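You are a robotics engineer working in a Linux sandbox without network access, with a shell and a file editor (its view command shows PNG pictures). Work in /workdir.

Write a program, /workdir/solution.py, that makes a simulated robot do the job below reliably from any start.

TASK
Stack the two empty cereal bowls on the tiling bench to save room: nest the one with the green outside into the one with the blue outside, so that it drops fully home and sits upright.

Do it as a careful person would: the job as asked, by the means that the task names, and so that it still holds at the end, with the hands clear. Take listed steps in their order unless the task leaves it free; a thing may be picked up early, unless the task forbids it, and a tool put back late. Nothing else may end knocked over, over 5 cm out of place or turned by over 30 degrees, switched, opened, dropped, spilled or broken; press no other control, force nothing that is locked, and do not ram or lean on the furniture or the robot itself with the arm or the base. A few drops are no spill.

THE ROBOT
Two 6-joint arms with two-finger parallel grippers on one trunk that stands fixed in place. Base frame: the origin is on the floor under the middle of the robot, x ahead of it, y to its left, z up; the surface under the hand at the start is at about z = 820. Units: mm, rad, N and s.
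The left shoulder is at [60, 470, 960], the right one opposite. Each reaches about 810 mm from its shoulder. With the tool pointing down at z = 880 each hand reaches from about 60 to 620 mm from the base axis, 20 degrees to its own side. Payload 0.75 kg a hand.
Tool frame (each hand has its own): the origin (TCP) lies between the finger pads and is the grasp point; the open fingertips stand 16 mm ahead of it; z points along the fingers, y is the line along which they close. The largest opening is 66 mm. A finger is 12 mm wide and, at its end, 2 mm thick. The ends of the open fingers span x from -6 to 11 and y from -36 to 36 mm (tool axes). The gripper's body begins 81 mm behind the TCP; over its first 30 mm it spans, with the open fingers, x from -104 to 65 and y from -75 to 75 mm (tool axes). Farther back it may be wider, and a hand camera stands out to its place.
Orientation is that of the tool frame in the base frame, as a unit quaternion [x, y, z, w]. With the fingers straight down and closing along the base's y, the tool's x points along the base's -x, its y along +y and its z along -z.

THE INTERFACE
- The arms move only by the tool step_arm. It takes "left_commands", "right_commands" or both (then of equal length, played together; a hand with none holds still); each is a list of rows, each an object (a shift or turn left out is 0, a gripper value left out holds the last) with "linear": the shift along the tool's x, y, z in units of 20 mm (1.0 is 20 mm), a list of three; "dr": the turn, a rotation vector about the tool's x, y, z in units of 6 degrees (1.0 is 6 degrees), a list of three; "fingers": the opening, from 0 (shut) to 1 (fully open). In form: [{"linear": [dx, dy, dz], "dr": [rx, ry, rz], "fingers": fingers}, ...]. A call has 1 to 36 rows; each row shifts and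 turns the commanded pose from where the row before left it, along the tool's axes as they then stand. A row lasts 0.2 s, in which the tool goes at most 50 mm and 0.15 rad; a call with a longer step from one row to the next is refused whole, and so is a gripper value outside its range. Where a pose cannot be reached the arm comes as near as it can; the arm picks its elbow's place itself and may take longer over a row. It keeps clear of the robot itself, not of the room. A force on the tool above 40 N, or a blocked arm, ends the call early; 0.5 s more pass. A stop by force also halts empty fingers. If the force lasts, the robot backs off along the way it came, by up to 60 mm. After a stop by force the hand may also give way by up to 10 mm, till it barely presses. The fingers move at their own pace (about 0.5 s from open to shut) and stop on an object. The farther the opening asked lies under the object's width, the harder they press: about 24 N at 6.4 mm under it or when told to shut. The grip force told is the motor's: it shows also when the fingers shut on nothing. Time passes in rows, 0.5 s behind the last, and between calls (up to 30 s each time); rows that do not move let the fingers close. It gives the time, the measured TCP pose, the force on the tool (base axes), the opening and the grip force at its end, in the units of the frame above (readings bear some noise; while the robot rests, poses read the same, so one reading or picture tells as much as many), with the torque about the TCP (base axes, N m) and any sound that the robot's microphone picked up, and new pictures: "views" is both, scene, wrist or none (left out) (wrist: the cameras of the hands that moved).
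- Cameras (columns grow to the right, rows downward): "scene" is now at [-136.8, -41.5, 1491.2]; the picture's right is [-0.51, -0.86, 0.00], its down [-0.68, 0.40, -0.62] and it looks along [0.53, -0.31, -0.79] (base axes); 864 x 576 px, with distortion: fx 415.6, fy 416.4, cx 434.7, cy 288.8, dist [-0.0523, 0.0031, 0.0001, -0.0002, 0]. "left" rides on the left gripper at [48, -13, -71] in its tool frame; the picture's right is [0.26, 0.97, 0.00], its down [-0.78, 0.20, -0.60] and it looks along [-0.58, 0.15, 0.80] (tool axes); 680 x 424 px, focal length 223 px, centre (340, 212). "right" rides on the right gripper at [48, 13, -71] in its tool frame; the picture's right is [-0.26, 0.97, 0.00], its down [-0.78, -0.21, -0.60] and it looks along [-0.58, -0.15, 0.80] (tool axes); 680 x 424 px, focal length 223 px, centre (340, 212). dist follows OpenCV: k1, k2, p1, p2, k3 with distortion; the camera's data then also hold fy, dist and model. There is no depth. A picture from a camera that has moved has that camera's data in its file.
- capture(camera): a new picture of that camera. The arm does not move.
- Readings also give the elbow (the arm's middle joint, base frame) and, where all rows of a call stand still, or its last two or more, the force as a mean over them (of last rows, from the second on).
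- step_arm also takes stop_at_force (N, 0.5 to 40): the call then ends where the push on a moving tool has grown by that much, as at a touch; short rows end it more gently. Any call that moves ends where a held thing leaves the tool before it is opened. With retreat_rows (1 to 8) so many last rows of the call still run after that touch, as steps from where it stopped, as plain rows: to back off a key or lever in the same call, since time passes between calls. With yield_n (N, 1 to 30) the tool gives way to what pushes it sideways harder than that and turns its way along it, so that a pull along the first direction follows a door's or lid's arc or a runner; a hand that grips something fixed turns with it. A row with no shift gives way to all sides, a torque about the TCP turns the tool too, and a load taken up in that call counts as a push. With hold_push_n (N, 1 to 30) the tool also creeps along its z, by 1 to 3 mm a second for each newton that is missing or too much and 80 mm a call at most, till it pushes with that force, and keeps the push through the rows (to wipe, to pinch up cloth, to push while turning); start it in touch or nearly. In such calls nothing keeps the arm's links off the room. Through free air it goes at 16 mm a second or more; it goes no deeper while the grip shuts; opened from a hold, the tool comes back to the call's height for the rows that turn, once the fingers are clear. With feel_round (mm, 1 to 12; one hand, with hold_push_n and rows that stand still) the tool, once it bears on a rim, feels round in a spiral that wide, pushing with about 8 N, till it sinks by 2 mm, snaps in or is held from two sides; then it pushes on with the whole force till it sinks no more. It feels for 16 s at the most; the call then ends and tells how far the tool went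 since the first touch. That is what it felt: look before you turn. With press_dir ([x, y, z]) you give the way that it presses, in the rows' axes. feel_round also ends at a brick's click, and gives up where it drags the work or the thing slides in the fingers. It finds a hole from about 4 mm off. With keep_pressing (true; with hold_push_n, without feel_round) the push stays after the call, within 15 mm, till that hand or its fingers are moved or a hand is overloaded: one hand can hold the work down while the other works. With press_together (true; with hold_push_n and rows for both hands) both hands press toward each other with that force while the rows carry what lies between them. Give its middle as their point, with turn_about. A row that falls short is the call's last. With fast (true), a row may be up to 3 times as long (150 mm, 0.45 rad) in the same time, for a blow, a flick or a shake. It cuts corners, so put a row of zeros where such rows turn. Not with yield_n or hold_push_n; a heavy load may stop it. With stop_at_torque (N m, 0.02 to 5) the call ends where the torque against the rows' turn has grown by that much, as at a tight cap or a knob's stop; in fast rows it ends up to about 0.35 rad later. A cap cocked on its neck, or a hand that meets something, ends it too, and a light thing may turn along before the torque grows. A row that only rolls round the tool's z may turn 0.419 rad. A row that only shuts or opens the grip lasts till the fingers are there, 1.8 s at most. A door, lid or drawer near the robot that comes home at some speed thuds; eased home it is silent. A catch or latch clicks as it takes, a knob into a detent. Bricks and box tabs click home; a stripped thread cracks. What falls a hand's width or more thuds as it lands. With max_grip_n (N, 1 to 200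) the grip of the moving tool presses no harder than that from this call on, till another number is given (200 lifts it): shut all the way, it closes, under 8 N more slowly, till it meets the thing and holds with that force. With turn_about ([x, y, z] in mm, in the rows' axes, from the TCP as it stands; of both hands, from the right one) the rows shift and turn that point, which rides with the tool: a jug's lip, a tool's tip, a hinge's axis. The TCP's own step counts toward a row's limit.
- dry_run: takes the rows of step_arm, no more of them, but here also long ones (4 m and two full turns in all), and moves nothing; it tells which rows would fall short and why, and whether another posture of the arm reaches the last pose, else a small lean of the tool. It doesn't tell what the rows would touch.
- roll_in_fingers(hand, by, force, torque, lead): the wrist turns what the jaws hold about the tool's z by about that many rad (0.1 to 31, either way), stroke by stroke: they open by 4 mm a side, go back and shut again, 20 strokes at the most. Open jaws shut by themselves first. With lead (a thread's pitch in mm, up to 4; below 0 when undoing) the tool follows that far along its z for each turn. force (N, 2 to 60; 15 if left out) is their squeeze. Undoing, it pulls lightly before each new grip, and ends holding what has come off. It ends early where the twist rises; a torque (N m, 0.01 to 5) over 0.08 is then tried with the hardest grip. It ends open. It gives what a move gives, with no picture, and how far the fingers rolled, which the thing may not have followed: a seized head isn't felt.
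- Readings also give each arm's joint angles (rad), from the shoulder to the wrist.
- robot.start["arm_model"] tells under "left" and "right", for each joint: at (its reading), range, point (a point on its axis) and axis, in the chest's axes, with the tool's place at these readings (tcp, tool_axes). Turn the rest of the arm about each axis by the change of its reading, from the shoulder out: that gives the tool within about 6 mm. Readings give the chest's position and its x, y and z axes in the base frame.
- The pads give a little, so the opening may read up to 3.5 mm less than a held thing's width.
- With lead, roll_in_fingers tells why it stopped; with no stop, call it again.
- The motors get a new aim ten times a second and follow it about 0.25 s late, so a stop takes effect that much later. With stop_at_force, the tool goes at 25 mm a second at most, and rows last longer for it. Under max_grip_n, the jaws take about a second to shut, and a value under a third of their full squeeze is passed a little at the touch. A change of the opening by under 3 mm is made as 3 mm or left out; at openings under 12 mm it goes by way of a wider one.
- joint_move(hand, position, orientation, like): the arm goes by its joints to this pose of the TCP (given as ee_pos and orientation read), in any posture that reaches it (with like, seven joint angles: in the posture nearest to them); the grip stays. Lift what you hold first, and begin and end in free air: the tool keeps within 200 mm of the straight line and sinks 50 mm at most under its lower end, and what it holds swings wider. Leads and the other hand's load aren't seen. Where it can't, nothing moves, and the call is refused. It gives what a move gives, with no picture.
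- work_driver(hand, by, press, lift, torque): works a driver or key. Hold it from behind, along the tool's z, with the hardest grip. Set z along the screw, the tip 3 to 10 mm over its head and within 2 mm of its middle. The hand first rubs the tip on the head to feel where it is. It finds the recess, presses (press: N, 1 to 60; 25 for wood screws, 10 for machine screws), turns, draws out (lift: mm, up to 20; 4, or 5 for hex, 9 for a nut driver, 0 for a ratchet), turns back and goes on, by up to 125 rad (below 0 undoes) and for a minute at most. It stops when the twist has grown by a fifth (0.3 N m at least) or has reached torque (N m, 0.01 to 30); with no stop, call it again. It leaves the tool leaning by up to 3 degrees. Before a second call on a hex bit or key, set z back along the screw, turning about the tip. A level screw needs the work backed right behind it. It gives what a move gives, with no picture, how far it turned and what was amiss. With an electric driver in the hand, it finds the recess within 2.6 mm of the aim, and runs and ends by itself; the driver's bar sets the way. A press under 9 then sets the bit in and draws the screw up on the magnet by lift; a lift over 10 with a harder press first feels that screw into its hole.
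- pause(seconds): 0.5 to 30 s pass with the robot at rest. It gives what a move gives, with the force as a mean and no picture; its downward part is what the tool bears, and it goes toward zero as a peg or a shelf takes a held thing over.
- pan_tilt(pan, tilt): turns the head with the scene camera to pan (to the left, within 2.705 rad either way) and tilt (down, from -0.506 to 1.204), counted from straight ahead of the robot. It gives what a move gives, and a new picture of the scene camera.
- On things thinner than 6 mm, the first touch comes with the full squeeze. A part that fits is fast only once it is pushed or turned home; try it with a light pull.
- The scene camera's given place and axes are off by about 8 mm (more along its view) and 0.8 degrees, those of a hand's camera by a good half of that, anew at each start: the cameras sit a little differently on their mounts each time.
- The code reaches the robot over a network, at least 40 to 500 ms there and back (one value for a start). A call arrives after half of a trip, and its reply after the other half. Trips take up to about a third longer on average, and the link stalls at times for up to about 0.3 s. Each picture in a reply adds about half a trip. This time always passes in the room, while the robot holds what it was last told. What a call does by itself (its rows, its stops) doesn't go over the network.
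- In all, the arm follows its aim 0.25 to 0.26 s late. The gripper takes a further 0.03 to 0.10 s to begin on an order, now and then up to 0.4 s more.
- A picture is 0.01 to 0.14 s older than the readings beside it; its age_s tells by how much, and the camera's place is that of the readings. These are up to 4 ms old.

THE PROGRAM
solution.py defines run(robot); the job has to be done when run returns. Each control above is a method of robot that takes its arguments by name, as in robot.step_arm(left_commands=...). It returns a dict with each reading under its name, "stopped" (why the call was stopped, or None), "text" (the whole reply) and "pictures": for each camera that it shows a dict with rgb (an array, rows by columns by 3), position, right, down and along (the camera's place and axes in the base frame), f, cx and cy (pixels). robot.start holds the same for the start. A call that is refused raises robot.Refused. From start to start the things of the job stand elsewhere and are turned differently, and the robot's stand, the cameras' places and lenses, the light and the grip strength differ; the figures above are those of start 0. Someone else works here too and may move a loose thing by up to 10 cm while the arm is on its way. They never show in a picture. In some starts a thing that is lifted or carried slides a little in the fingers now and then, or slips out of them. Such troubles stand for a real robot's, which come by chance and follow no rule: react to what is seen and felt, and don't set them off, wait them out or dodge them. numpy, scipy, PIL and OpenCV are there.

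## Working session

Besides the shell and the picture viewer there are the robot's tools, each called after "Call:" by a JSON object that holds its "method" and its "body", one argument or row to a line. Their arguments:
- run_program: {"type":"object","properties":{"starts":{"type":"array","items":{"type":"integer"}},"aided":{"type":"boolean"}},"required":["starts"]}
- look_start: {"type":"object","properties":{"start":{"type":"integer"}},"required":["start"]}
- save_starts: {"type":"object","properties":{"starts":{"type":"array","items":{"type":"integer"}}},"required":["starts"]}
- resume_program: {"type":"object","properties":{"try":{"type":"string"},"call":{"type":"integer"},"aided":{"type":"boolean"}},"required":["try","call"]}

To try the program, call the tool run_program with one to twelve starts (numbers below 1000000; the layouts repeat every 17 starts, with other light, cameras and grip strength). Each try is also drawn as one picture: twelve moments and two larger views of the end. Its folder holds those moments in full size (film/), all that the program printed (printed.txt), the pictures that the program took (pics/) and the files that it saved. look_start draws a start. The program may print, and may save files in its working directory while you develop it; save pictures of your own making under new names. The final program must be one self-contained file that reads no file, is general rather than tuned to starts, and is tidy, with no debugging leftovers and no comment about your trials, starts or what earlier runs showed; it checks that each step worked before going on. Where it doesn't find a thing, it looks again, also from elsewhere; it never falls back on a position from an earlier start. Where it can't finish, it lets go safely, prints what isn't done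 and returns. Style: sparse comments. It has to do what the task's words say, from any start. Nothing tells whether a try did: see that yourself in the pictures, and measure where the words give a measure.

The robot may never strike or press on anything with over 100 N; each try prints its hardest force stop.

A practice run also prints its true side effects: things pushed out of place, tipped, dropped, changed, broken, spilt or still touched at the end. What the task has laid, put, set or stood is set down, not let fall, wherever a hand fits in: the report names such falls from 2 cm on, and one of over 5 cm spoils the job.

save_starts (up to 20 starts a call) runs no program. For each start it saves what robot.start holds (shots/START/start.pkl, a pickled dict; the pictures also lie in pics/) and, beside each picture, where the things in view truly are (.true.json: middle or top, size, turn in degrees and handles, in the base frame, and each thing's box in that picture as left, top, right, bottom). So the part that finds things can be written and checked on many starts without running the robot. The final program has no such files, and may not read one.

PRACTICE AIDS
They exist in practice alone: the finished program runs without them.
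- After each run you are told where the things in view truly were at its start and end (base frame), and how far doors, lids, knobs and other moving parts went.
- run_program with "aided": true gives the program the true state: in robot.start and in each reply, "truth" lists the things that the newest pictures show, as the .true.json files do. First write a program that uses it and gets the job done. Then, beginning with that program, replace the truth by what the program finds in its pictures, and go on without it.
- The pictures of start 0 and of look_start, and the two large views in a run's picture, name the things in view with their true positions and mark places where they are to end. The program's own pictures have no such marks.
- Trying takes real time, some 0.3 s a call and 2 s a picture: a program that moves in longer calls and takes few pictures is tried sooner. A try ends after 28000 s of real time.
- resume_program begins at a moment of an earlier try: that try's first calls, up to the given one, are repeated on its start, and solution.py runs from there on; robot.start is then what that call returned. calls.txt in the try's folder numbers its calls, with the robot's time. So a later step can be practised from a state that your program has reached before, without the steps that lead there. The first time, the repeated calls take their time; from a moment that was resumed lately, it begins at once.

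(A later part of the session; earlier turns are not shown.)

View /workdir/viz/z.png

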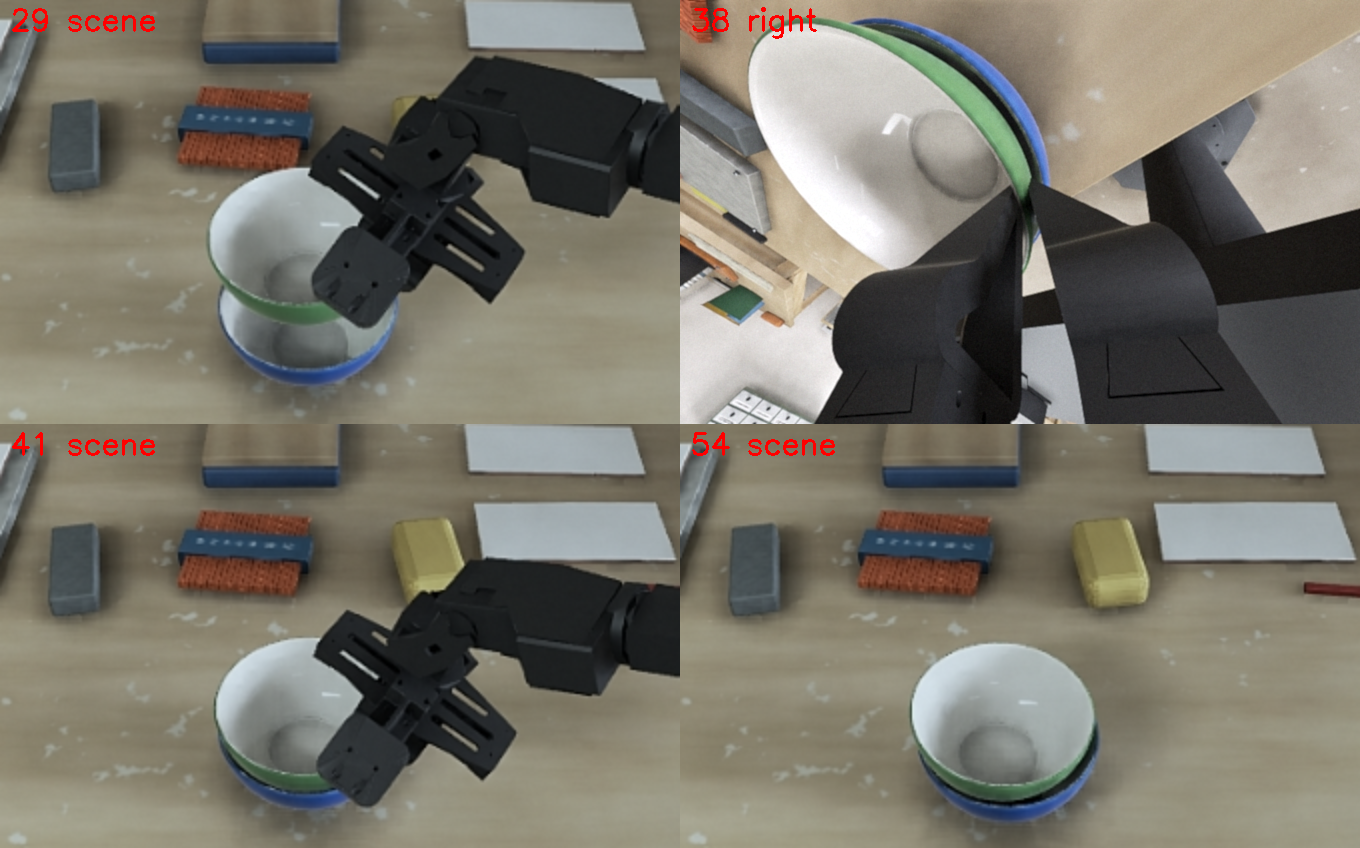

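```bash
cd /workdir; cat dev/main.py
```

```text
"""Nest the green cereal bowl in the blue one.

Both bowls are found as rim circles. One hand pinches the green bowl's wall, measures how it hangs
in the fingers, and lowers it level into the blue one. Lengths are in mm.
"""
from dataclasses import dataclass

import cv2
import numpy as np
from scipy.ndimage import map_coordinates, maximum_filter
from scipy.optimize import least_squares
from scipy.spatial.transform import Rotation as Rot

UP = np.array([0.0, 0.0, 1.0])
DOWN = np.diag([-1.0, 1.0, -1.0])
SIGN = {"left": 1.0, "right": -1.0}
SHOULDER = {side: np.array([60.0, 470.0 * sign, 960.0]) for side, sign in SIGN.items()}
PARK = {side: np.array([290.0, 410.0 * sign, 1100.0]) for side, sign in SIGN.items()}
WRIST_REACH = 592.0
HAND_LENGTH = 200.0
FINGER_AHEAD = 16.0
FULL_GAP = 66.0
FINGER_OUTLINE = np.array([[14.8, 48.2, -14.0], [9.0, 33.3, 17.0], [-1.0, 33.0, 16.5], [-11.9, 35.9, -14.0]])

BENCH_Z = 820.0
BOWL_HEIGHT = 68.0
RIM_Z = BENCH_Z + BOWL_HEIGHT
RIM_RADIUS = 73.0
WALL_LEAN = np.radians(18.0)
NEST_RISE = 18.0
GRIP_DEPTH = 19.0
LEAST_DEPTH = 12.0


def dbg(*a): print(*a)  # DEBUG


class Setback(Exception):
    """A step did not work out; the job goes on from a fresh look at the bench."""


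def unit(v):
    return v / np.maximum(np.linalg.norm(v, axis=-1, keepdims=True), 1e-9)


def flat(v):
    return v * [1.0, 1.0, 0.0]


def degrees_between(a, b):
    return np.degrees(np.arccos(np.clip(a @ b, -1, 1)))


def ring(normal, count):
    normal = normal[..., None, :]
    a = unit(np.cross([0.0, 1.0, 0.0], normal))
    t = np.linspace(0, 2 * np.pi, count, endpoint=False)[:, None]
    return np.cos(t) * a + np.sin(t) * np.cross(normal, a)


def lattice(*steps):
    return np.stack(np.meshgrid(*steps, indexing="ij"), -1).astype(float)


def frame(normal, outward):
    outward = unit(outward - (outward @ normal) * normal)
    return np.stack([outward, np.cross(normal, outward), normal], 1)


@dataclass
class Rim:
    centre: np.ndarray
    normal: np.ndarray
    support: float = 0.0  # share of the circle that lies on an edge in the picture
    seen: float = 1.0  # share of the circle that the robot and the picture's border leave in view

    def shifted(self, by):
        return Rim(self.centre + by, self.normal)

    def raised(self, height):
        return self.shifted(height * self.normal)

    def clear(self, least):
        return self.support >= max(least, 0.6 * self.seen)

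    def __repr__(self):  # DEBUG
        return f"<{self.centre} n={np.degrees(self.normal[:2])} sup={self.support:.2f}/{self.seen:.2f}>"  # DEBUG


class View:
    def __init__(self, picture):
        self.position = np.array(picture["position"], float)
        self.axes = Rot.from_matrix([picture["right"], picture["down"], picture["along"]]).as_matrix()
        self.focal = np.array([picture["f"], picture.get("fy", picture["f"])])
        self.middle = np.array([picture["cx"], picture["cy"]])
        self.dist = picture.get("dist", np.zeros(5))
        rgb = cv2.GaussianBlur(picture["rgb"].astype(np.float32), (0, 0), 0.7)
        self.logs = np.log(rgb + 8)
        r, g, b = np.moveaxis(self.logs, 2, 0)
        self.bright, self.white = rgb.max(axis=2), rgb.min(axis=2)
        self.pale = np.float32((np.abs(g - r) < 0.2) & (np.abs(b - g) < 0.22) & (self.white > 60))
        self.dark = np.float32((self.bright < 62) & (self.bright - self.white < 16))
        self.colours = {"green": np.float32((g - r > 0.12) & (g - r < 0.9) & (g - b > 0.25)),
                        "blue": np.float32((b - g > 0.25) & (b - r > 0.45))}

    def project(self, points):
        q = (points - self.position) @ self.axes.T
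        xy = q[..., :2] / np.maximum(q[..., 2:], 1.0)
        r2 = np.minimum((xy ** 2).sum(-1, keepdims=True), 4.0)
        return xy * (1 + self.dist[0] * r2 + self.dist[1] * r2 ** 2) * self.focal + self.middle

    @staticmethod
    def sample(image, pixels, outside=0.0):
        return map_coordinates(image, [pixels[..., 1], pixels[..., 0]], order=1, cval=outside)

    def rim_score(self, centres, normals, band):
        spokes = ring(normals, 40)
        inner = self.project(centres[..., None, :] + (RIM_RADIUS - band) * spokes)
        outer = self.project(centres[..., None, :] + (RIM_RADIUS + band) * spokes)
        a, b = self.sample(self.white, inner), self.sample(self.white, outer)
        step = np.clip((a - b) / (a + b + 1) / 0.15, 0, 1)
        return (step * self.sample(self.pale, inner) * (1 - self.sample(self.dark, outer, 1.0))).mean(-1)

    def edges(self, rim, reach):
        """Where the white inside ends, searched across the projected circle."""
        spokes = ring(rim.normal, 120)
        points = rim.centre + RIM_RADIUS * spokes
        pixels = self.project(points)
        along = unit(self.project(points + np.cross(rim.normal, spokes)) - pixels)
        out = np.stack([along[:, 1], -along[:, 0]], 1)
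        out *= np.sign((out * (self.project(points + spokes) - pixels)).sum(1))[:, None]
        t = np.arange(-reach, reach + 0.01, 0.2)
        across = out[:, None]
        lines = pixels[:, None] + t[:, None] * across
        fall = self.sample(self.white, lines - 0.5 * across) - self.sample(self.white, lines + 0.5 * across)
        peak = (fall >= maximum_filter(fall, (1, 7))) & (fall > 6)
        peak &= self.sample(self.pale, lines - 2.5 * across) > 0.5
        peak &= self.sample(self.dark, lines + 3.0 * across, 1.0) < 0.5
        peak[:, [0, -1]] = False
        offset = t[(peak * np.minimum(fall, 30) * np.exp(-0.5 * (t / reach) ** 2)).argmax(1)]
        hidden = self.sample(self.dark, pixels + 3 * out, 1.0) + self.sample(self.dark, pixels - 3 * out, 1.0) > 0.5
        return peak.any(1), pixels + offset[:, None] * out, out, offset, hidden

    def refine(self, guess, height_sd, tilt_sd):
        rim = guess
        scale = self.focal[0] / np.linalg.norm(guess.centre - self.position)
        for reach in (9, 6, 4, 2.5, 0, 0):
            reach = max(np.round(reach * scale), 2.0)
            found, targets, out, _, _ = self.edges(rim, reach)
            if found.sum() < 15:
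                return Rim(guess.centre, guess.normal)

            def misfit(x):
                normal = unit(np.r_[x[3:], 1.0])
                pixels = self.project(x[:3] + RIM_RADIUS * ring(normal, 120))
                gaps = ((pixels - targets) * out).sum(1)[found]
                soft = 0.25 * reach
                gaps = np.sign(gaps) * soft * np.sqrt(np.log1p((gaps / soft) ** 2))
                return np.r_[gaps, (x[2] - guess.centre[2]) / height_sd, (normal - guess.normal)[:2] / tilt_sd]

            x = least_squares(misfit, np.r_[rim.centre, rim.normal[:2] / rim.normal[2]],
                              x_scale=[1, 1, 1, 0.015, 0.015], max_nfev=15).x
            rim = Rim(x[:3], unit(np.r_[x[3:], 1.0]))
        found, _, _, offset, hidden = self.edges(rim, 2.0)
        good = found & (np.abs(offset) < max(0.7, 0.6 * scale))
        return Rim(rim.centre, rim.normal, good.mean(), (good | ~hidden).mean())

    def colour(self, rim):
        """The colour just outside the white, on the side that faces the camera."""
        spokes = ring(rim.normal, 90)
        facing = spokes[np.argsort(spokes @ (rim.centre - self.position))[:36]]
        pixels = self.project(rim.centre + (RIM_RADIUS + 1) * facing - np.array([1.0, 4.0, 7.0])[:, None, None] * rim.normal)
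        share = {name: self.sample(mask, pixels).max(0).mean() for name, mask in self.colours.items()}
        name = max(share, key=share.get)
        return name if share[name] > 0.15 else None

    def best_rim(self, centres, normals, colour, band=6.0, height_sd=30.0, tilt_sd=0.2, count=4):
        """The best supported rim of that colour, starting from a lattice of guesses."""
        score = self.rim_score(centres, normals, band)
        peaks = np.flatnonzero((score >= maximum_filter(score, 5)) & (score > 0.1))
        centres, normals = centres.reshape(-1, 3), np.broadcast_to(normals, centres.shape).reshape(-1, 3)
        rims = [self.refine(Rim(centres[k], normals[k]), height_sd, tilt_sd)
                for k in peaks[np.argsort(-score.ravel()[peaks])[:count]]]
        rims = [rim for rim in rims if self.colour(rim) == colour]
        return max(rims, key=lambda rim: rim.support, default=Rim(centres[0], normals[0]))

    def rim_near(self, guess, colour, span, heights=(0,), **options):
        steps = np.arange(-span, span + 1, 6)
        return self.best_rim(guess.centre + lattice(steps, steps, heights), guess.normal, colour, **options)

    def rim_in_fingers(self, tcp, axes, sign):
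        grid = lattice(np.arange(4, 57, 4), np.arange(-24, 25, 6), np.arange(-20, 21, 5), np.arange(-18, 15, 4))
        turns = Rot.from_euler("xyz", grid.reshape(-1, 4)[:, :3] * [sign, 1, 1], degrees=True).as_matrix()
        turns = axes @ turns.reshape(*grid.shape[:-1], 3, 3)
        centres = tcp + grid[..., 3:] * axes[:, 2] + sign * RIM_RADIUS * turns[..., 1]
        return self.best_rim(centres, -turns[..., 2], "green", band=3.5, tilt_sd=0.3)

    def mount_error(self, tcp, axes):
        """How far a hand camera sits from its given place (tool axes), from the outline of the open fingers."""
        points, tangents = [], []
        for sign in (1, -1):
            corners = FINGER_OUTLINE * [1, sign, 1]
            for a, b in zip(corners, corners[1:]):
                points += [a + f * (b - a) for f in np.linspace(0.15, 0.85, 8)]
                tangents += [sign * unit(b - a)] * 8
        points = tcp + np.array(points) @ axes.T
        along = unit(self.project(points + np.array(tangents) @ axes.T) - self.project(points))
        out = np.stack([-along[:, 1], along[:, 0]], 1)
        best = np.zeros(3)
        for step, count, gap in ((1.6, 11, 2.5), (0.5, 7, 1.2), (0.2, 5, 0.7)):
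            shifts = best + step * lattice(*[np.arange(-count, count + 1)] * 3).reshape(-1, 3)
            pixels = self.project(points - (shifts @ axes.T)[:, None])
            rise = self.sample(self.bright, pixels + gap * out) - self.sample(self.bright, pixels - gap * out)
            k = np.sqrt(np.maximum(rise, 0)).mean(1).argmax()
            best = shifts[k]
        return best if (rise[k] > 10).mean() > 0.75 else None


def pinch(side, depth=GRIP_DEPTH):
    """The rim, in tool axes, of a bowl whose wall lies flat between the fingers."""
    axes = Rot.from_euler("x", SIGN[side] * WALL_LEAN).as_matrix()
    return Rim((FINGER_AHEAD - depth) * UP + SIGN[side] * RIM_RADIUS * axes[:, 1], -axes[:, 2])


def pinch_depth(held):
    return FINGER_AHEAD - (held.centre + RIM_RADIUS * frame(held.normal, -held.centre)[:, 0])[2]


def hand_pose(held, rim, outward):
    """The tool pose that puts the held rim (tool axes) on rim, with the hand on its outward side."""
    axes = frame(rim.normal, outward) @ frame(held.normal, -held.centre).T
    return rim.centre - axes @ held.centre, axes


def backed_off(pose, distance):
    return pose[0] - distance * pose[1][:, 2], pose[1]


def toward_shoulder(side, centre):
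    return unit(flat(SHOULDER[side] - centre))


def spare_reach(side, pose):
    return WRIST_REACH - np.linalg.norm(backed_off(pose, HAND_LENGTH)[0] - SHOULDER[side])


def spare_reach_over(side, centre, height):
    rim = Rim(flat(centre) + (RIM_Z + height) * UP, UP)
    return spare_reach(side, hand_pose(pinch(side), rim, toward_shoulder(side, centre)))


def rows_between(start, goal, step):
    (p0, r0), (p1, r1) = start, goal
    spin = Rot.from_matrix(r0.T @ r1).as_rotvec()
    count = int(max(1, np.ceil(np.linalg.norm(p1 - p0) / step), np.ceil(np.linalg.norm(spin) / min(0.14, step / 200))))
    axes = [r0 @ Rot.from_rotvec(spin * k / count).as_matrix() for k in range(count)]
    return [{"linear": (r.T @ (p1 - p0) / count / 20).tolist(), "dr": (np.degrees(spin) / count / 6).tolist()}
            for r in axes]


class Hand:
    def __init__(self, job, side):
        self.job, self.side = job, side
        self.mount = None
        self.held = None

    @property
    def pose(self):
        reply = self.job.reply
        return np.array(reply[self.side + "_ee_pos"]), Rot.from_quat(reply[self.side + "_orientation"]).as_matrix()

    @property
    def gap(self):
        return self.job.reply[self.side + "_finger_gap"]

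    @property
    def bowl(self):
        tcp, axes = self.pose
        return Rim(tcp + axes @ self.held.centre, axes @ self.held.normal)

    def send(self, rows, **options):
        for k in range(0, len(rows), 36):
            self.job.reply = self.job.robot.step_arm(**{self.side + "_commands": rows[k:k + 36]}, **options)
            if self.held is not None and self.gap < 1.2:
                self.held = None
                raise Setback("the green bowl slipped out of the fingers")
            if self.job.reply["stopped"]:
                return False
        return True

    def move(self, goal, step=35.0, within=None):
        """Go straight to goal; with within, make up for the soft joints until the tool is that near."""
        for _ in range(4 if within else 1):
            if not self.send(rows_between(self.pose, goal, step) + [{}]):
                raise Setback(f"the {self.side} arm was stopped: {self.job.reply['stopped']}")
            if within and np.linalg.norm(self.pose[0] - goal[0]) < within:
                break

    def set_gap(self, gap):
        self.send([{"fingers": gap / FULL_GAP}, {}, {}])

    def park(self):
        tcp, axes = self.pose
        if np.linalg.norm(tcp - PARK[self.side]) < 30:
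            return
        if tcp[2] < RIM_Z + 70:
            self.move(backed_off(self.pose, RIM_Z + 90 - tcp[2]), 20)
        outward = toward_shoulder(self.side, PARK[self.side])
        if degrees_between(axes[:, 0], DOWN[:, 0]) > 60:
            axes = hand_pose(pinch(self.side), Rim(UP, UP), outward)[1]
        self.move((PARK[self.side], axes), 40)

    def view(self):
        view = View(self.job.capture(self.side))
        tcp, axes = self.pose
        if self.mount is None:
            self.mount = view.mount_error(tcp, axes)
            dbg("mount", self.mount)  # DEBUG
        if self.mount is None:
            raise Setback("the fingertips were not found in the hand's picture")
        view.position = view.position + axes @ self.mount
        return view

    def approach(self, rim, colour, outward):
        """Bring the open fingers just over a bowl's wall; returns its rim as this arm's readings place it."""
        if self.gap < FULL_GAP - 3:
            self.set_gap(FULL_GAP)
        back = 85.0
        for _ in range(4):
            grip = hand_pose(pinch(self.side), rim, outward)
            pose = backed_off(grip, back)
            pose = pose[0] + max(0.0, -spare_reach(self.side, pose)) * 1.1 * toward_shoulder(self.side, rim.centre), pose[1]
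            self.move(pose, 40 if back > 50 else 20)
            found = self.view().rim_near(rim, colour, 48, (-18, -6, 6, 18))
            dbg("approach", colour, back, found)  # DEBUG
            if not found.clear(0.4):
                raise Setback(f"the {colour} bowl is not where it was")
            if back < 50 and np.linalg.norm(found.centre - rim.centre) < 15:
                return found
            rim, back = found, 36.0
        raise Setback(f"the {colour} bowl does not stay put")

    def grasp(self, rim, outward, depth=GRIP_DEPTH):
        for back in (7.0, 0.0, 0.0):
            grip = hand_pose(pinch(self.side, depth), rim, outward)
            self.move(backed_off(grip, back), 10, within=None if back else 1.8)
            found = self.view().rim_near(rim, "green", 12, tilt_sd=0.03)
            dbg("grasp", back, found)  # DEBUG
            if not found.clear(0.3) or np.linalg.norm(found.centre - rim.centre) > 12:
                raise Setback("the green bowl moved as the hand came down")
            rim = found
            tcp, axes = self.pose
            miss = axes.T @ (hand_pose(pinch(self.side, depth), rim, outward)[0] - tcp)
            dbg("   miss", miss)  # DEBUG
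            if np.all(np.abs(miss) < [4.0, 3.0, 1.5]):
                break
        self.send([{"fingers": 0.3}, {}, {"fingers": 0.0}, {}, {}])
        if not 1.2 < self.gap < 14:
            raise Setback("the fingers did not close on the bowl's wall")
        self.held = Rim(axes.T @ (rim.centre - tcp), axes.T @ rim.normal)
        return rim

    def measure_hold(self):
        """Update where the bowl sits in the fingers; returns whether the grip is still sound."""
        view = self.view()
        tcp, axes = self.pose
        rim = view.refine(self.bowl, 30.0, 0.3)
        if not rim.clear(0.3) or rim.support < 0.8 * rim.seen:
            rim = max(rim, view.rim_in_fingers(tcp, axes, SIGN[self.side]), key=lambda r: r.support)
        if not rim.clear(0.25):
            dbg("hold unseen", rim)  # DEBUG
            return False
        self.held = Rim(axes.T @ (rim.centre - tcp), axes.T @ rim.normal)
        dbg("hold", rim, "depth %.1f" % pinch_depth(self.held), "tilt in hand %.1f" % degrees_between(self.held.normal, pinch(self.side).normal))  # DEBUG
        return pinch_depth(self.held) > LEAST_DEPTH and degrees_between(self.held.normal, pinch(self.side).normal) < 12

    def carry(self, rim, step=18.0, within=None):
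        self.move(hand_pose(self.held, rim, toward_shoulder(self.side, rim.centre)), step, within)

    def release(self):
        self.held = None
        self.set_gap(max(14.0, self.gap + 8))
        self.move(backed_off(self.pose, 50), 8)

    def set_down(self, spot):
        self.carry(spot.raised(10), 10, within=4)
        self.measure_hold()
        self.carry(spot.raised(-1), 4, within=2.5)
        self.release()


class Job:
    def __init__(self, robot):
        self.robot, self.reply = robot, robot.start
        self.hands = {side: Hand(self, side) for side in SIGN}

    def capture(self, camera):
        reply = self.robot.capture(camera=camera)
        self.reply = {**self.reply, **reply}
        return reply["pictures"][camera]

    def survey(self):
        for hand in self.hands.values():
            hand.park()
        self.reply = self.robot.pan_tilt(pan=0.0, tilt=0.85)
        view = View(self.reply["pictures"]["scene"])
        bench = lattice(np.arange(200, 760, 6), np.arange(-520, 521, 6), [RIM_Z])
        green, blue = (view.best_rim(bench, UP, colour) for colour in ("green", "blue"))
        dbg("survey", green, blue)  # DEBUG
        return green, blue

    def nest(self, hand, green, blue):
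        side = hand.side
        seat = hand.approach(Rim(flat(blue.centre) + RIM_Z * UP, UP), "blue", toward_shoulder(side, blue.centre))
        hand.move(backed_off(hand.pose, 50))
        outward = toward_shoulder(side, green.centre)
        start = hand.grasp(hand.approach(Rim(flat(green.centre) + RIM_Z * UP, UP), "green", outward), outward)
        hand.carry(start.raised(40), 10)
        if not hand.measure_hold():
            hand.set_down(start)
            raise Setback("the green bowl slid in the fingers")
        way = flat(start.centre - seat.centre)
        hand.carry(seat.raised(45).shifted(180 * unit(way)))
        hand.measure_hold()
        self.debug_scene(hand, blue)  # DEBUG
        hand.carry(seat.raised(BOWL_HEIGHT + 18).shifted(125 * unit(way)), 12, within=8)
        hand.carry(seat.raised(BOWL_HEIGHT + 14), 15)
        hand.measure_hold()
        self.debug_scene(hand, blue)  # DEBUG
        for h in (40, 26, 22, 20, 18, 16, 14):
            hand.carry(seat.raised(h), 8 if h > 25 else 3, within=2.5 if h > 25 else None)
            hand.measure_hold()
            dbg("   h", h, hand.bowl.centre - seat.centre)  # DEBUG
            if h in (40, 22): self.debug_scene(hand, blue)  # DEBUG
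        hand.release()

    def debug_scene(self, hand, blue):  # DEBUG
        view = View(self.capture("scene"))  # DEBUG
        dbg("   scene blue", view.rim_near(blue, "blue", 120, height_sd=1.0, tilt_sd=0.005), "green", view.rim_near(hand.bowl, "green", 42, (-12, 0, 12)))  # DEBUG


def run(robot):
    robot = Logged(robot)  # DEBUG
    job = Job(robot)
    green, blue = job.survey()
    side = max(SIGN, key=lambda s: min(spare_reach_over(s, green.centre, 30), spare_reach_over(s, blue.centre, 80)))
    job.nest(job.hands[side], green, blue)
    job.survey()
```

```bash
cd /workdir; cat dev/logged.py; cat dev/mont.py; ls; ls runs; ls runs/006*; nproc
```

```text
import pickle
np.set_printoptions(precision=1, suppress=True, linewidth=200)
class Logged:
    def __init__(s, robot):
        s._r = robot; s.start = robot.start; s.Refused = robot.Refused; s._n = 0; s._log = []
    def __getattr__(s, name):
        f = getattr(s._r, name)
        def call(**k):
            r = f(**k); s._n += 1
            t = [(o['centre'], o.get('tilt')) for o in r.get('truth', []) if o.get('name') == 'cereal bowl' and 'centre' in o] if r.get('pictures') else ''
            h = 'left' if 'left_commands' in k else 'right' if 'right_commands' in k else None
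            if h: print(f"      [{s._n}] t={r['time']:.1f} {h[0]} n={len(k[h+'_commands'])} p={np.array(r[h+'_ee_pos'])} F={np.array(r[h+'_force'])} gap={r[h+'_finger_gap']} {r['stopped'] or ''}", [l for l in r['text'].split('\n') if 'sound' in l or 'hear' in l or 'short' in l] or '')
            else: print(f"      [{s._n}] {name} {k} {t}")
            if r.get('pictures'):
                pickle.dump((s._n, r), open('log.pkl', 'ab'))
            return r
        return call
import sys,pickle,cv2,numpy as np
def load(run):
    out={}
    with open(run+'/log.pkl','rb') as f:
        while True:
            try: n,r=pickle.load(f); out[n]=r
            except EOFError: return out
if __name__=='__main__':
    log=load(sys.argv[1]); ims=[]
    for k in sys.argv[2:]:
        for c,p in log[int(k)]['pictures'].items():
            im=cv2.resize(p['rgb'][140:352,260:600],None,fx=2,fy=2) if c=='scene' else p['rgb']
            im=im[...,::-1].copy(); cv2.putText(im,f'{k} {c}',(10,30),0,1,(0,0,255),2); ims.append(im)
    if len(ims)%2: ims.append(ims[0]*0)
    cv2.imwrite('viz/z.png',np.vstack([np.hstack(ims[j:j+2]) for j in range(0,len(ims),2)]))
dev
pics
runs
shots
solution.py
start0
viz
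002_start0
003_start0
004_start0
005_start0
005_start1
006_start16
calls.txt
film
film.png
log.pkl
pics
printed.txt
solution.py
2
```

```bash
cd /workdir; cat runs/006_start16/printed.txt | cut -c1-220; cat shots/2/pics/*scene*.true.json | head -80
```

```text
      [1] t=2.7 l n=10 p=[ 292.8  409.2 1097.2] F=[10.4 -3.7  5.3] gap=65.9  
      [2] t=4.8 r n=7 p=[ 288.6 -409.5 1096.7] F=[10.2  3.5  7. ] gap=65.9  
      [3] pan_tilt {'pan': 0.0, 'tilt': 0.85} [([426.0, -173.0, 854.0], 0)]
survey <[ 425.8 -179.3  895. ] n=[-1.5  1. ] sup=0.98/1.00> <[404.6  36.1 895.2] n=[-1.7 -0.2] sup=0.96/0.97>
      [4] t=12.1 r n=20 p=[350.8 -47.4 970.9] F=[ -9.  -14.8  -3.4] gap=65.9  
      [5] capture {'camera': 'right'} [([426.0, -173.0, 854.0], 0), ([406.0, 43.0, 854.0], 0)]
mount [ 7.2 -0.5 -1.4]
approach blue 85.0 <[402.4  45.7 889.5] n=[-1.3  0.7] sup=0.88/0.92>
      [6] t=14.4 r n=4 p=[353.9 -23.4 919.6] F=[ -8.2 -13.2   0.1] gap=65.9  
      [7] capture {'camera': 'right'} [([426.0, -173.0, 854.0], 0), ([406.0, 43.0, 854.0], 0)]
approach blue 36.0 <[402.7  47.5 889.5] n=[-1.2  0.7] sup=0.81/0.89>
      [8] t=16.8 r n=3 p=[345.  -35.8 945.9] F=[ 0.7  0.2 -8. ] gap=65.9  
      [9] t=18.9 r n=7 p=[ 350.  -237.3  974.6] F=[10.8 10.   1.8] gap=65.9  
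      [10] capture {'camera': 'right'} [([426.0, -173.0, 854.0], 0), ([406.0, 43.0, 854.0], 0)]
approach green 85.0 <[ 423.9 -170.3  889.2] n=[-0.5  1.1] sup=0.91/0.92>
      [11] t=21.1 r n=4 p=[ 359.1 -221.9  931.8] F=[ 1.  -0.1  6.7] gap=65.9  
      [12] capture {'camera': 'right'} [([426.0, -173.0, 854.0], 0), ([406.0, 43.0, 854.0], 0)]
approach green 36.0 <[ 424.2 -168.3  889.1] n=[-0.4  1.3] sup=0.88/0.89>
      [13] t=23.5 r n=5 p=[ 366.2 -214.   892.8] F=[-0.5 -1.2  4.9] gap=65.9  
      [14] capture {'camera': 'right'} [([426.0, -173.0, 854.0], 0), ([406.0, 43.0, 854.0], 0)]
grasp 7.0 <[ 424.1 -167.1  888.7] n=[-0.3  1.2] sup=0.85/0.89>
   miss [-0.8 -0.4  6.7]
      [15] t=25.1 r n=2 p=[ 365.8 -213.9  884.2] F=[-5.8 -5.6  3.4] gap=65.9  
      [16] t=26.3 r n=2 p=[ 367.  -213.1  884.8] F=[-9.3 -9.   0.7] gap=65.9  
      [17] t=27.5 r n=2 p=[ 367.9 -212.   885.4] F=[-7.7 -6.4  0. ] gap=65.9  
      [18] capture {'camera': 'right'} [([426.0, -173.0, 854.0], 0), ([406.0, 43.0, 854.0], 0)]
grasp 0.0 <[ 424.3 -167.3  888.5] n=[-0.3  1.2] sup=0.85/0.88>
   miss [ 0.1 -0.2 -0.9]
      [19] t=30.2 r n=5 p=[ 368.5 -210.3  885.9] F=[-5.2 -2.8 -0.1] gap=4.0  
      [20] t=32.0 r n=5 p=[ 364.4 -214.5  908.1] F=[ -0.6   1.9 -12.8] gap=4.0  
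      [21] capture {'camera': 'right'} [([423.0, -180.0, 873.0], 3), ([406.0, 43.0, 854.0], 0)]
hold <[ 423.4 -174.2  908.1] n=[3.  1.7] sup=0.68/0.70> depth 20.6 tilt in hand 2.1
      [22] t=34.0 r n=4 p=[ 369.  -181.8  934.3] F=[ -2.3  -3.5 -10.9] gap=4.0  
      [23] capture {'camera': 'right'} [([424.0, -137.0, 904.0], 1), ([406.0, 43.0, 854.0], 0)]
hold <[ 420.9 -132.8  939.4] n=[-1.4  0.6] sup=0.68/0.68> depth 20.6 tilt in hand 2.1
      [24] capture {'camera': 'scene'} [([424.0, -137.0, 904.0], 1), ([406.0, 43.0, 854.0], 0)]
   scene blue <[404.7  36.2 894.8] n=[-1.6 -0.1] sup=0.98/1.00> green <[ 420.2 -143.4  946. ] n=[-2.7 -1.1] sup=0.59/0.59>
      [25] t=37.3 r n=7 p=[ 364.9 -130.6  980.9] F=[ -9.8 -12.5  -7.5] gap=4.0  
      [26] t=38.5 r n=2 p=[ 365.8 -127.9  971.6] F=[ -9.8 -11.5  -6.9] gap=4.0  
      [27] t=41.0 r n=9 p=[364.3 -13.7 965.7] F=[-10.9 -17.2  -5.4] gap=4.0  
      [28] capture {'camera': 'right'} [([407.0, 43.0, 933.0], 0), ([406.0, 43.0, 854.0], 0)]
hold <[403.9  46.2 969.2] n=[-1.2  1.5] sup=0.62/0.66> depth 20.4 tilt in hand 2.0
      [29] capture {'camera': 'scene'} [([407.0, 43.0, 933.0], 0), ([406.0, 43.0, 854.0], 0)]
   scene blue <[404.7  35.9 895. ] n=[-1.7 -0.1] sup=0.34/0.78> green <[402.6  36.  974.5] n=[-2.  -0.9] sup=0.54/0.54>
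      [30] t=44.7 r n=7 p=[364.8  -7.1 931.8] F=[1.6 2.3 3. ] gap=4.0  
      [31] t=46.0 r n=3 p=[359.9 -11.1 918.7] F=[5.1 7.6 2.2] gap=4.0  
      [32] t=47.2 r n=2 p=[360.5 -14.  917.8] F=[-3.5 -4.  -6.4] gap=4.0  
      [33] t=48.3 r n=2 p=[362.4 -12.6 920.8] F=[-5.5 -8.6 -8.1] gap=4.0  
      [34] capture {'camera': 'right'} [([405.0, 44.0, 888.0], 0), ([406.0, 43.0, 854.0], 0)]
hold <[402.2  47.5 924.3] n=[-0.8  1.2] sup=0.63/0.68> depth 20.2 tilt in hand 2.2
   h 40 [-0.5 -0.  34.8]
      [35] capture {'camera': 'scene'} [([405.0, 44.0, 889.0], 0), ([406.0, 43.0, 854.0], 0)]
   scene blue <[284.6 -83.9 895.2] n=[-1.7 -0.2] sup=0.00/1.00> green <[407.7  37.7 923.9] n=[-2.4 -0.5] sup=0.53/0.54>
      [36] t=51.1 r n=3 p=[364.6  -9.3 919.4] F=[6.8 9.2 0.4] gap=4.0  
      [37] t=52.4 r n=3 p=[362.9 -12.4 912.6] F=[ 2.7  5.4 -3. ] gap=4.0  
      [38] capture {'camera': 'right'} [([406.0, 44.0, 881.0], 1), ([406.0, 43.0, 854.0], 0)]
hold <[402.1  47.3 916.7] n=[-1.4  0.4] sup=0.65/0.68> depth 19.9 tilt in hand 2.3
   h 26 [-0.6 -0.2 27.2]
      [39] t=54.2 r n=3 p=[363.  -12.3 912.4] F=[0.  0.9 1.4] gap=4.0  
      [40] capture {'camera': 'right'} [([406.0, 44.0, 881.0], 1), ([406.0, 43.0, 854.0], 0)]
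hold <[402.2  47.5 916.5] n=[-1.5  0.4] sup=0.64/0.67> depth 19.8 tilt in hand 2.2
   h 22 [-0.5 -0.  27. ]
      [41] capture {'camera': 'scene'} [([406.0, 44.0, 881.0], 1), ([406.0, 43.0, 854.0], 0)]
   scene blue <[284.6 -83.9 895.2] n=[-1.7 -0.2] sup=0.00/1.00> green <[407.6  37.1 917.1] n=[-2.9 -0.5] sup=0.55/0.56>
      [42] t=57.1 r n=4 p=[363.5 -11.5 911.2] F=[-2.2 -3.2  3.4] gap=4.0  
      [43] capture {'camera': 'right'} [([406.0, 45.0, 880.0], 1), ([406.0, 43.0, 854.0], 0)]
hold <[402.7  48.4 916. ] n=[-1.6  0.1] sup=0.65/0.68> depth 19.9 tilt in hand 2.3
   h 20 [-0.   0.9 26.5]
      [44] t=59.1 r n=4 p=[363.8 -11.3 910.2] F=[-10.9 -16.1   5.2] gap=4.0  
      [45] capture {'camera': 'right'} [([407.0, 45.0, 879.0], 1), ([405.0, 42.0, 855.0], 1)]
hold <[403.4  48.4 915.4] n=[-1.9  0.2] sup=0.64/0.66> depth 20.3 tilt in hand 2.2
   h 18 [ 0.7  0.9 25.9]
      [46] t=61.2 r n=4 p=[364.4 -10.6 910.3] F=[ -9.1 -13.4  11.3] gap=4.0  
      [47] capture {'camera': 'right'} [([408.0, 45.0, 880.0], 2), ([406.0, 43.0, 855.0], 1)]
hold <[404.4  48.9 915.6] n=[-1.7 -0.2] sup=0.66/0.67> depth 20.1 tilt in hand 2.3
   h 16 [ 1.7  1.4 26.1]
      [48] t=63.4 r n=5 p=[365.5  -8.8 909.7] F=[ 3.   4.2 22.1] gap=4.0  
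      [49] capture {'camera': 'right'} [([409.0, 48.0, 882.0], 4), ([406.0, 43.0, 854.0], 0)]
hold <[405.   50.4 917.6] n=[-2.7 -2.5] sup=0.67/0.68> depth 19.7 tilt in hand 2.4
   h 14 [ 2.3  2.9 28.1]
      [50] t=65.4 r n=3 p=[363.7 -11.  898.1] F=[-1.8 -2.6 10.8] gap=13.9  
      [51] t=67.7 r n=8 p=[353.3 -26.7 912.6] F=[ 8.2 13.  -4.1] gap=13.9  
      [52] t=69.5 r n=5 p=[341.6 -43.  972.9] F=[ 0.  -0.3 -9.4] gap=13.9  
      [53] t=72.5 r n=11 p=[ 288.6 -413.3 1103.3] F=[8.7 2.2 4. ] gap=13.9  
      [54] pan_tilt {'pan': 0.0, 'tilt': 0.85} [([397.0, 33.0, 882.0], 6)]
survey <[393.9  22.7 922.9] n=[-4.  -4.7] sup=0.91/0.93> <[ 200. -520.  888.] n=[0. 0.] sup=0.00/1.00>
{"time_s": 0.0, "things": [{"name": "cereal bowl", "centre": [376.0, -203.0, 854.0], "size": [150.0, 148.0, 68.0], "yaw": 131.0, "tilt": 0, "foot_top_z": [820.0, 888.0], "box": [503, 318, 587, 389]}, {"name": "cereal bowl", "top": [504.0, 173.0, 828.0], "size": [54.0, 54.0], "yaw": 82.0}, {"name": "cereal bowl", "centre": [504.0, 173.0, 854.0], "size": [150.0, 148.0, 68.0], "yaw": 82.0, "tilt": 0, "foot_top_z": [820.0, 888.0], "box": [306, 284, 382, 334]}, {"name": "grout sponge", "centre": [620.0, 25.0, 840.0], "corners": [[572.0, -9.0, 845.0], [675.0, 5.0, 845.0], [668.0, 59.0, 845.0], [565.0, 45.0, 845.0]], "top_z": 860.0, "box": [404, 271, 436, 298]}, {"name": "carpenter pencil", "centre": [590.0, -259.0, 824.0], "size": [158.0, 12.0, 8.0], "yaw": -96.0, "tilt": 0, "foot_top_z": [820.0, 827.0], "box": [511, 286, 583, 296]}]}
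```

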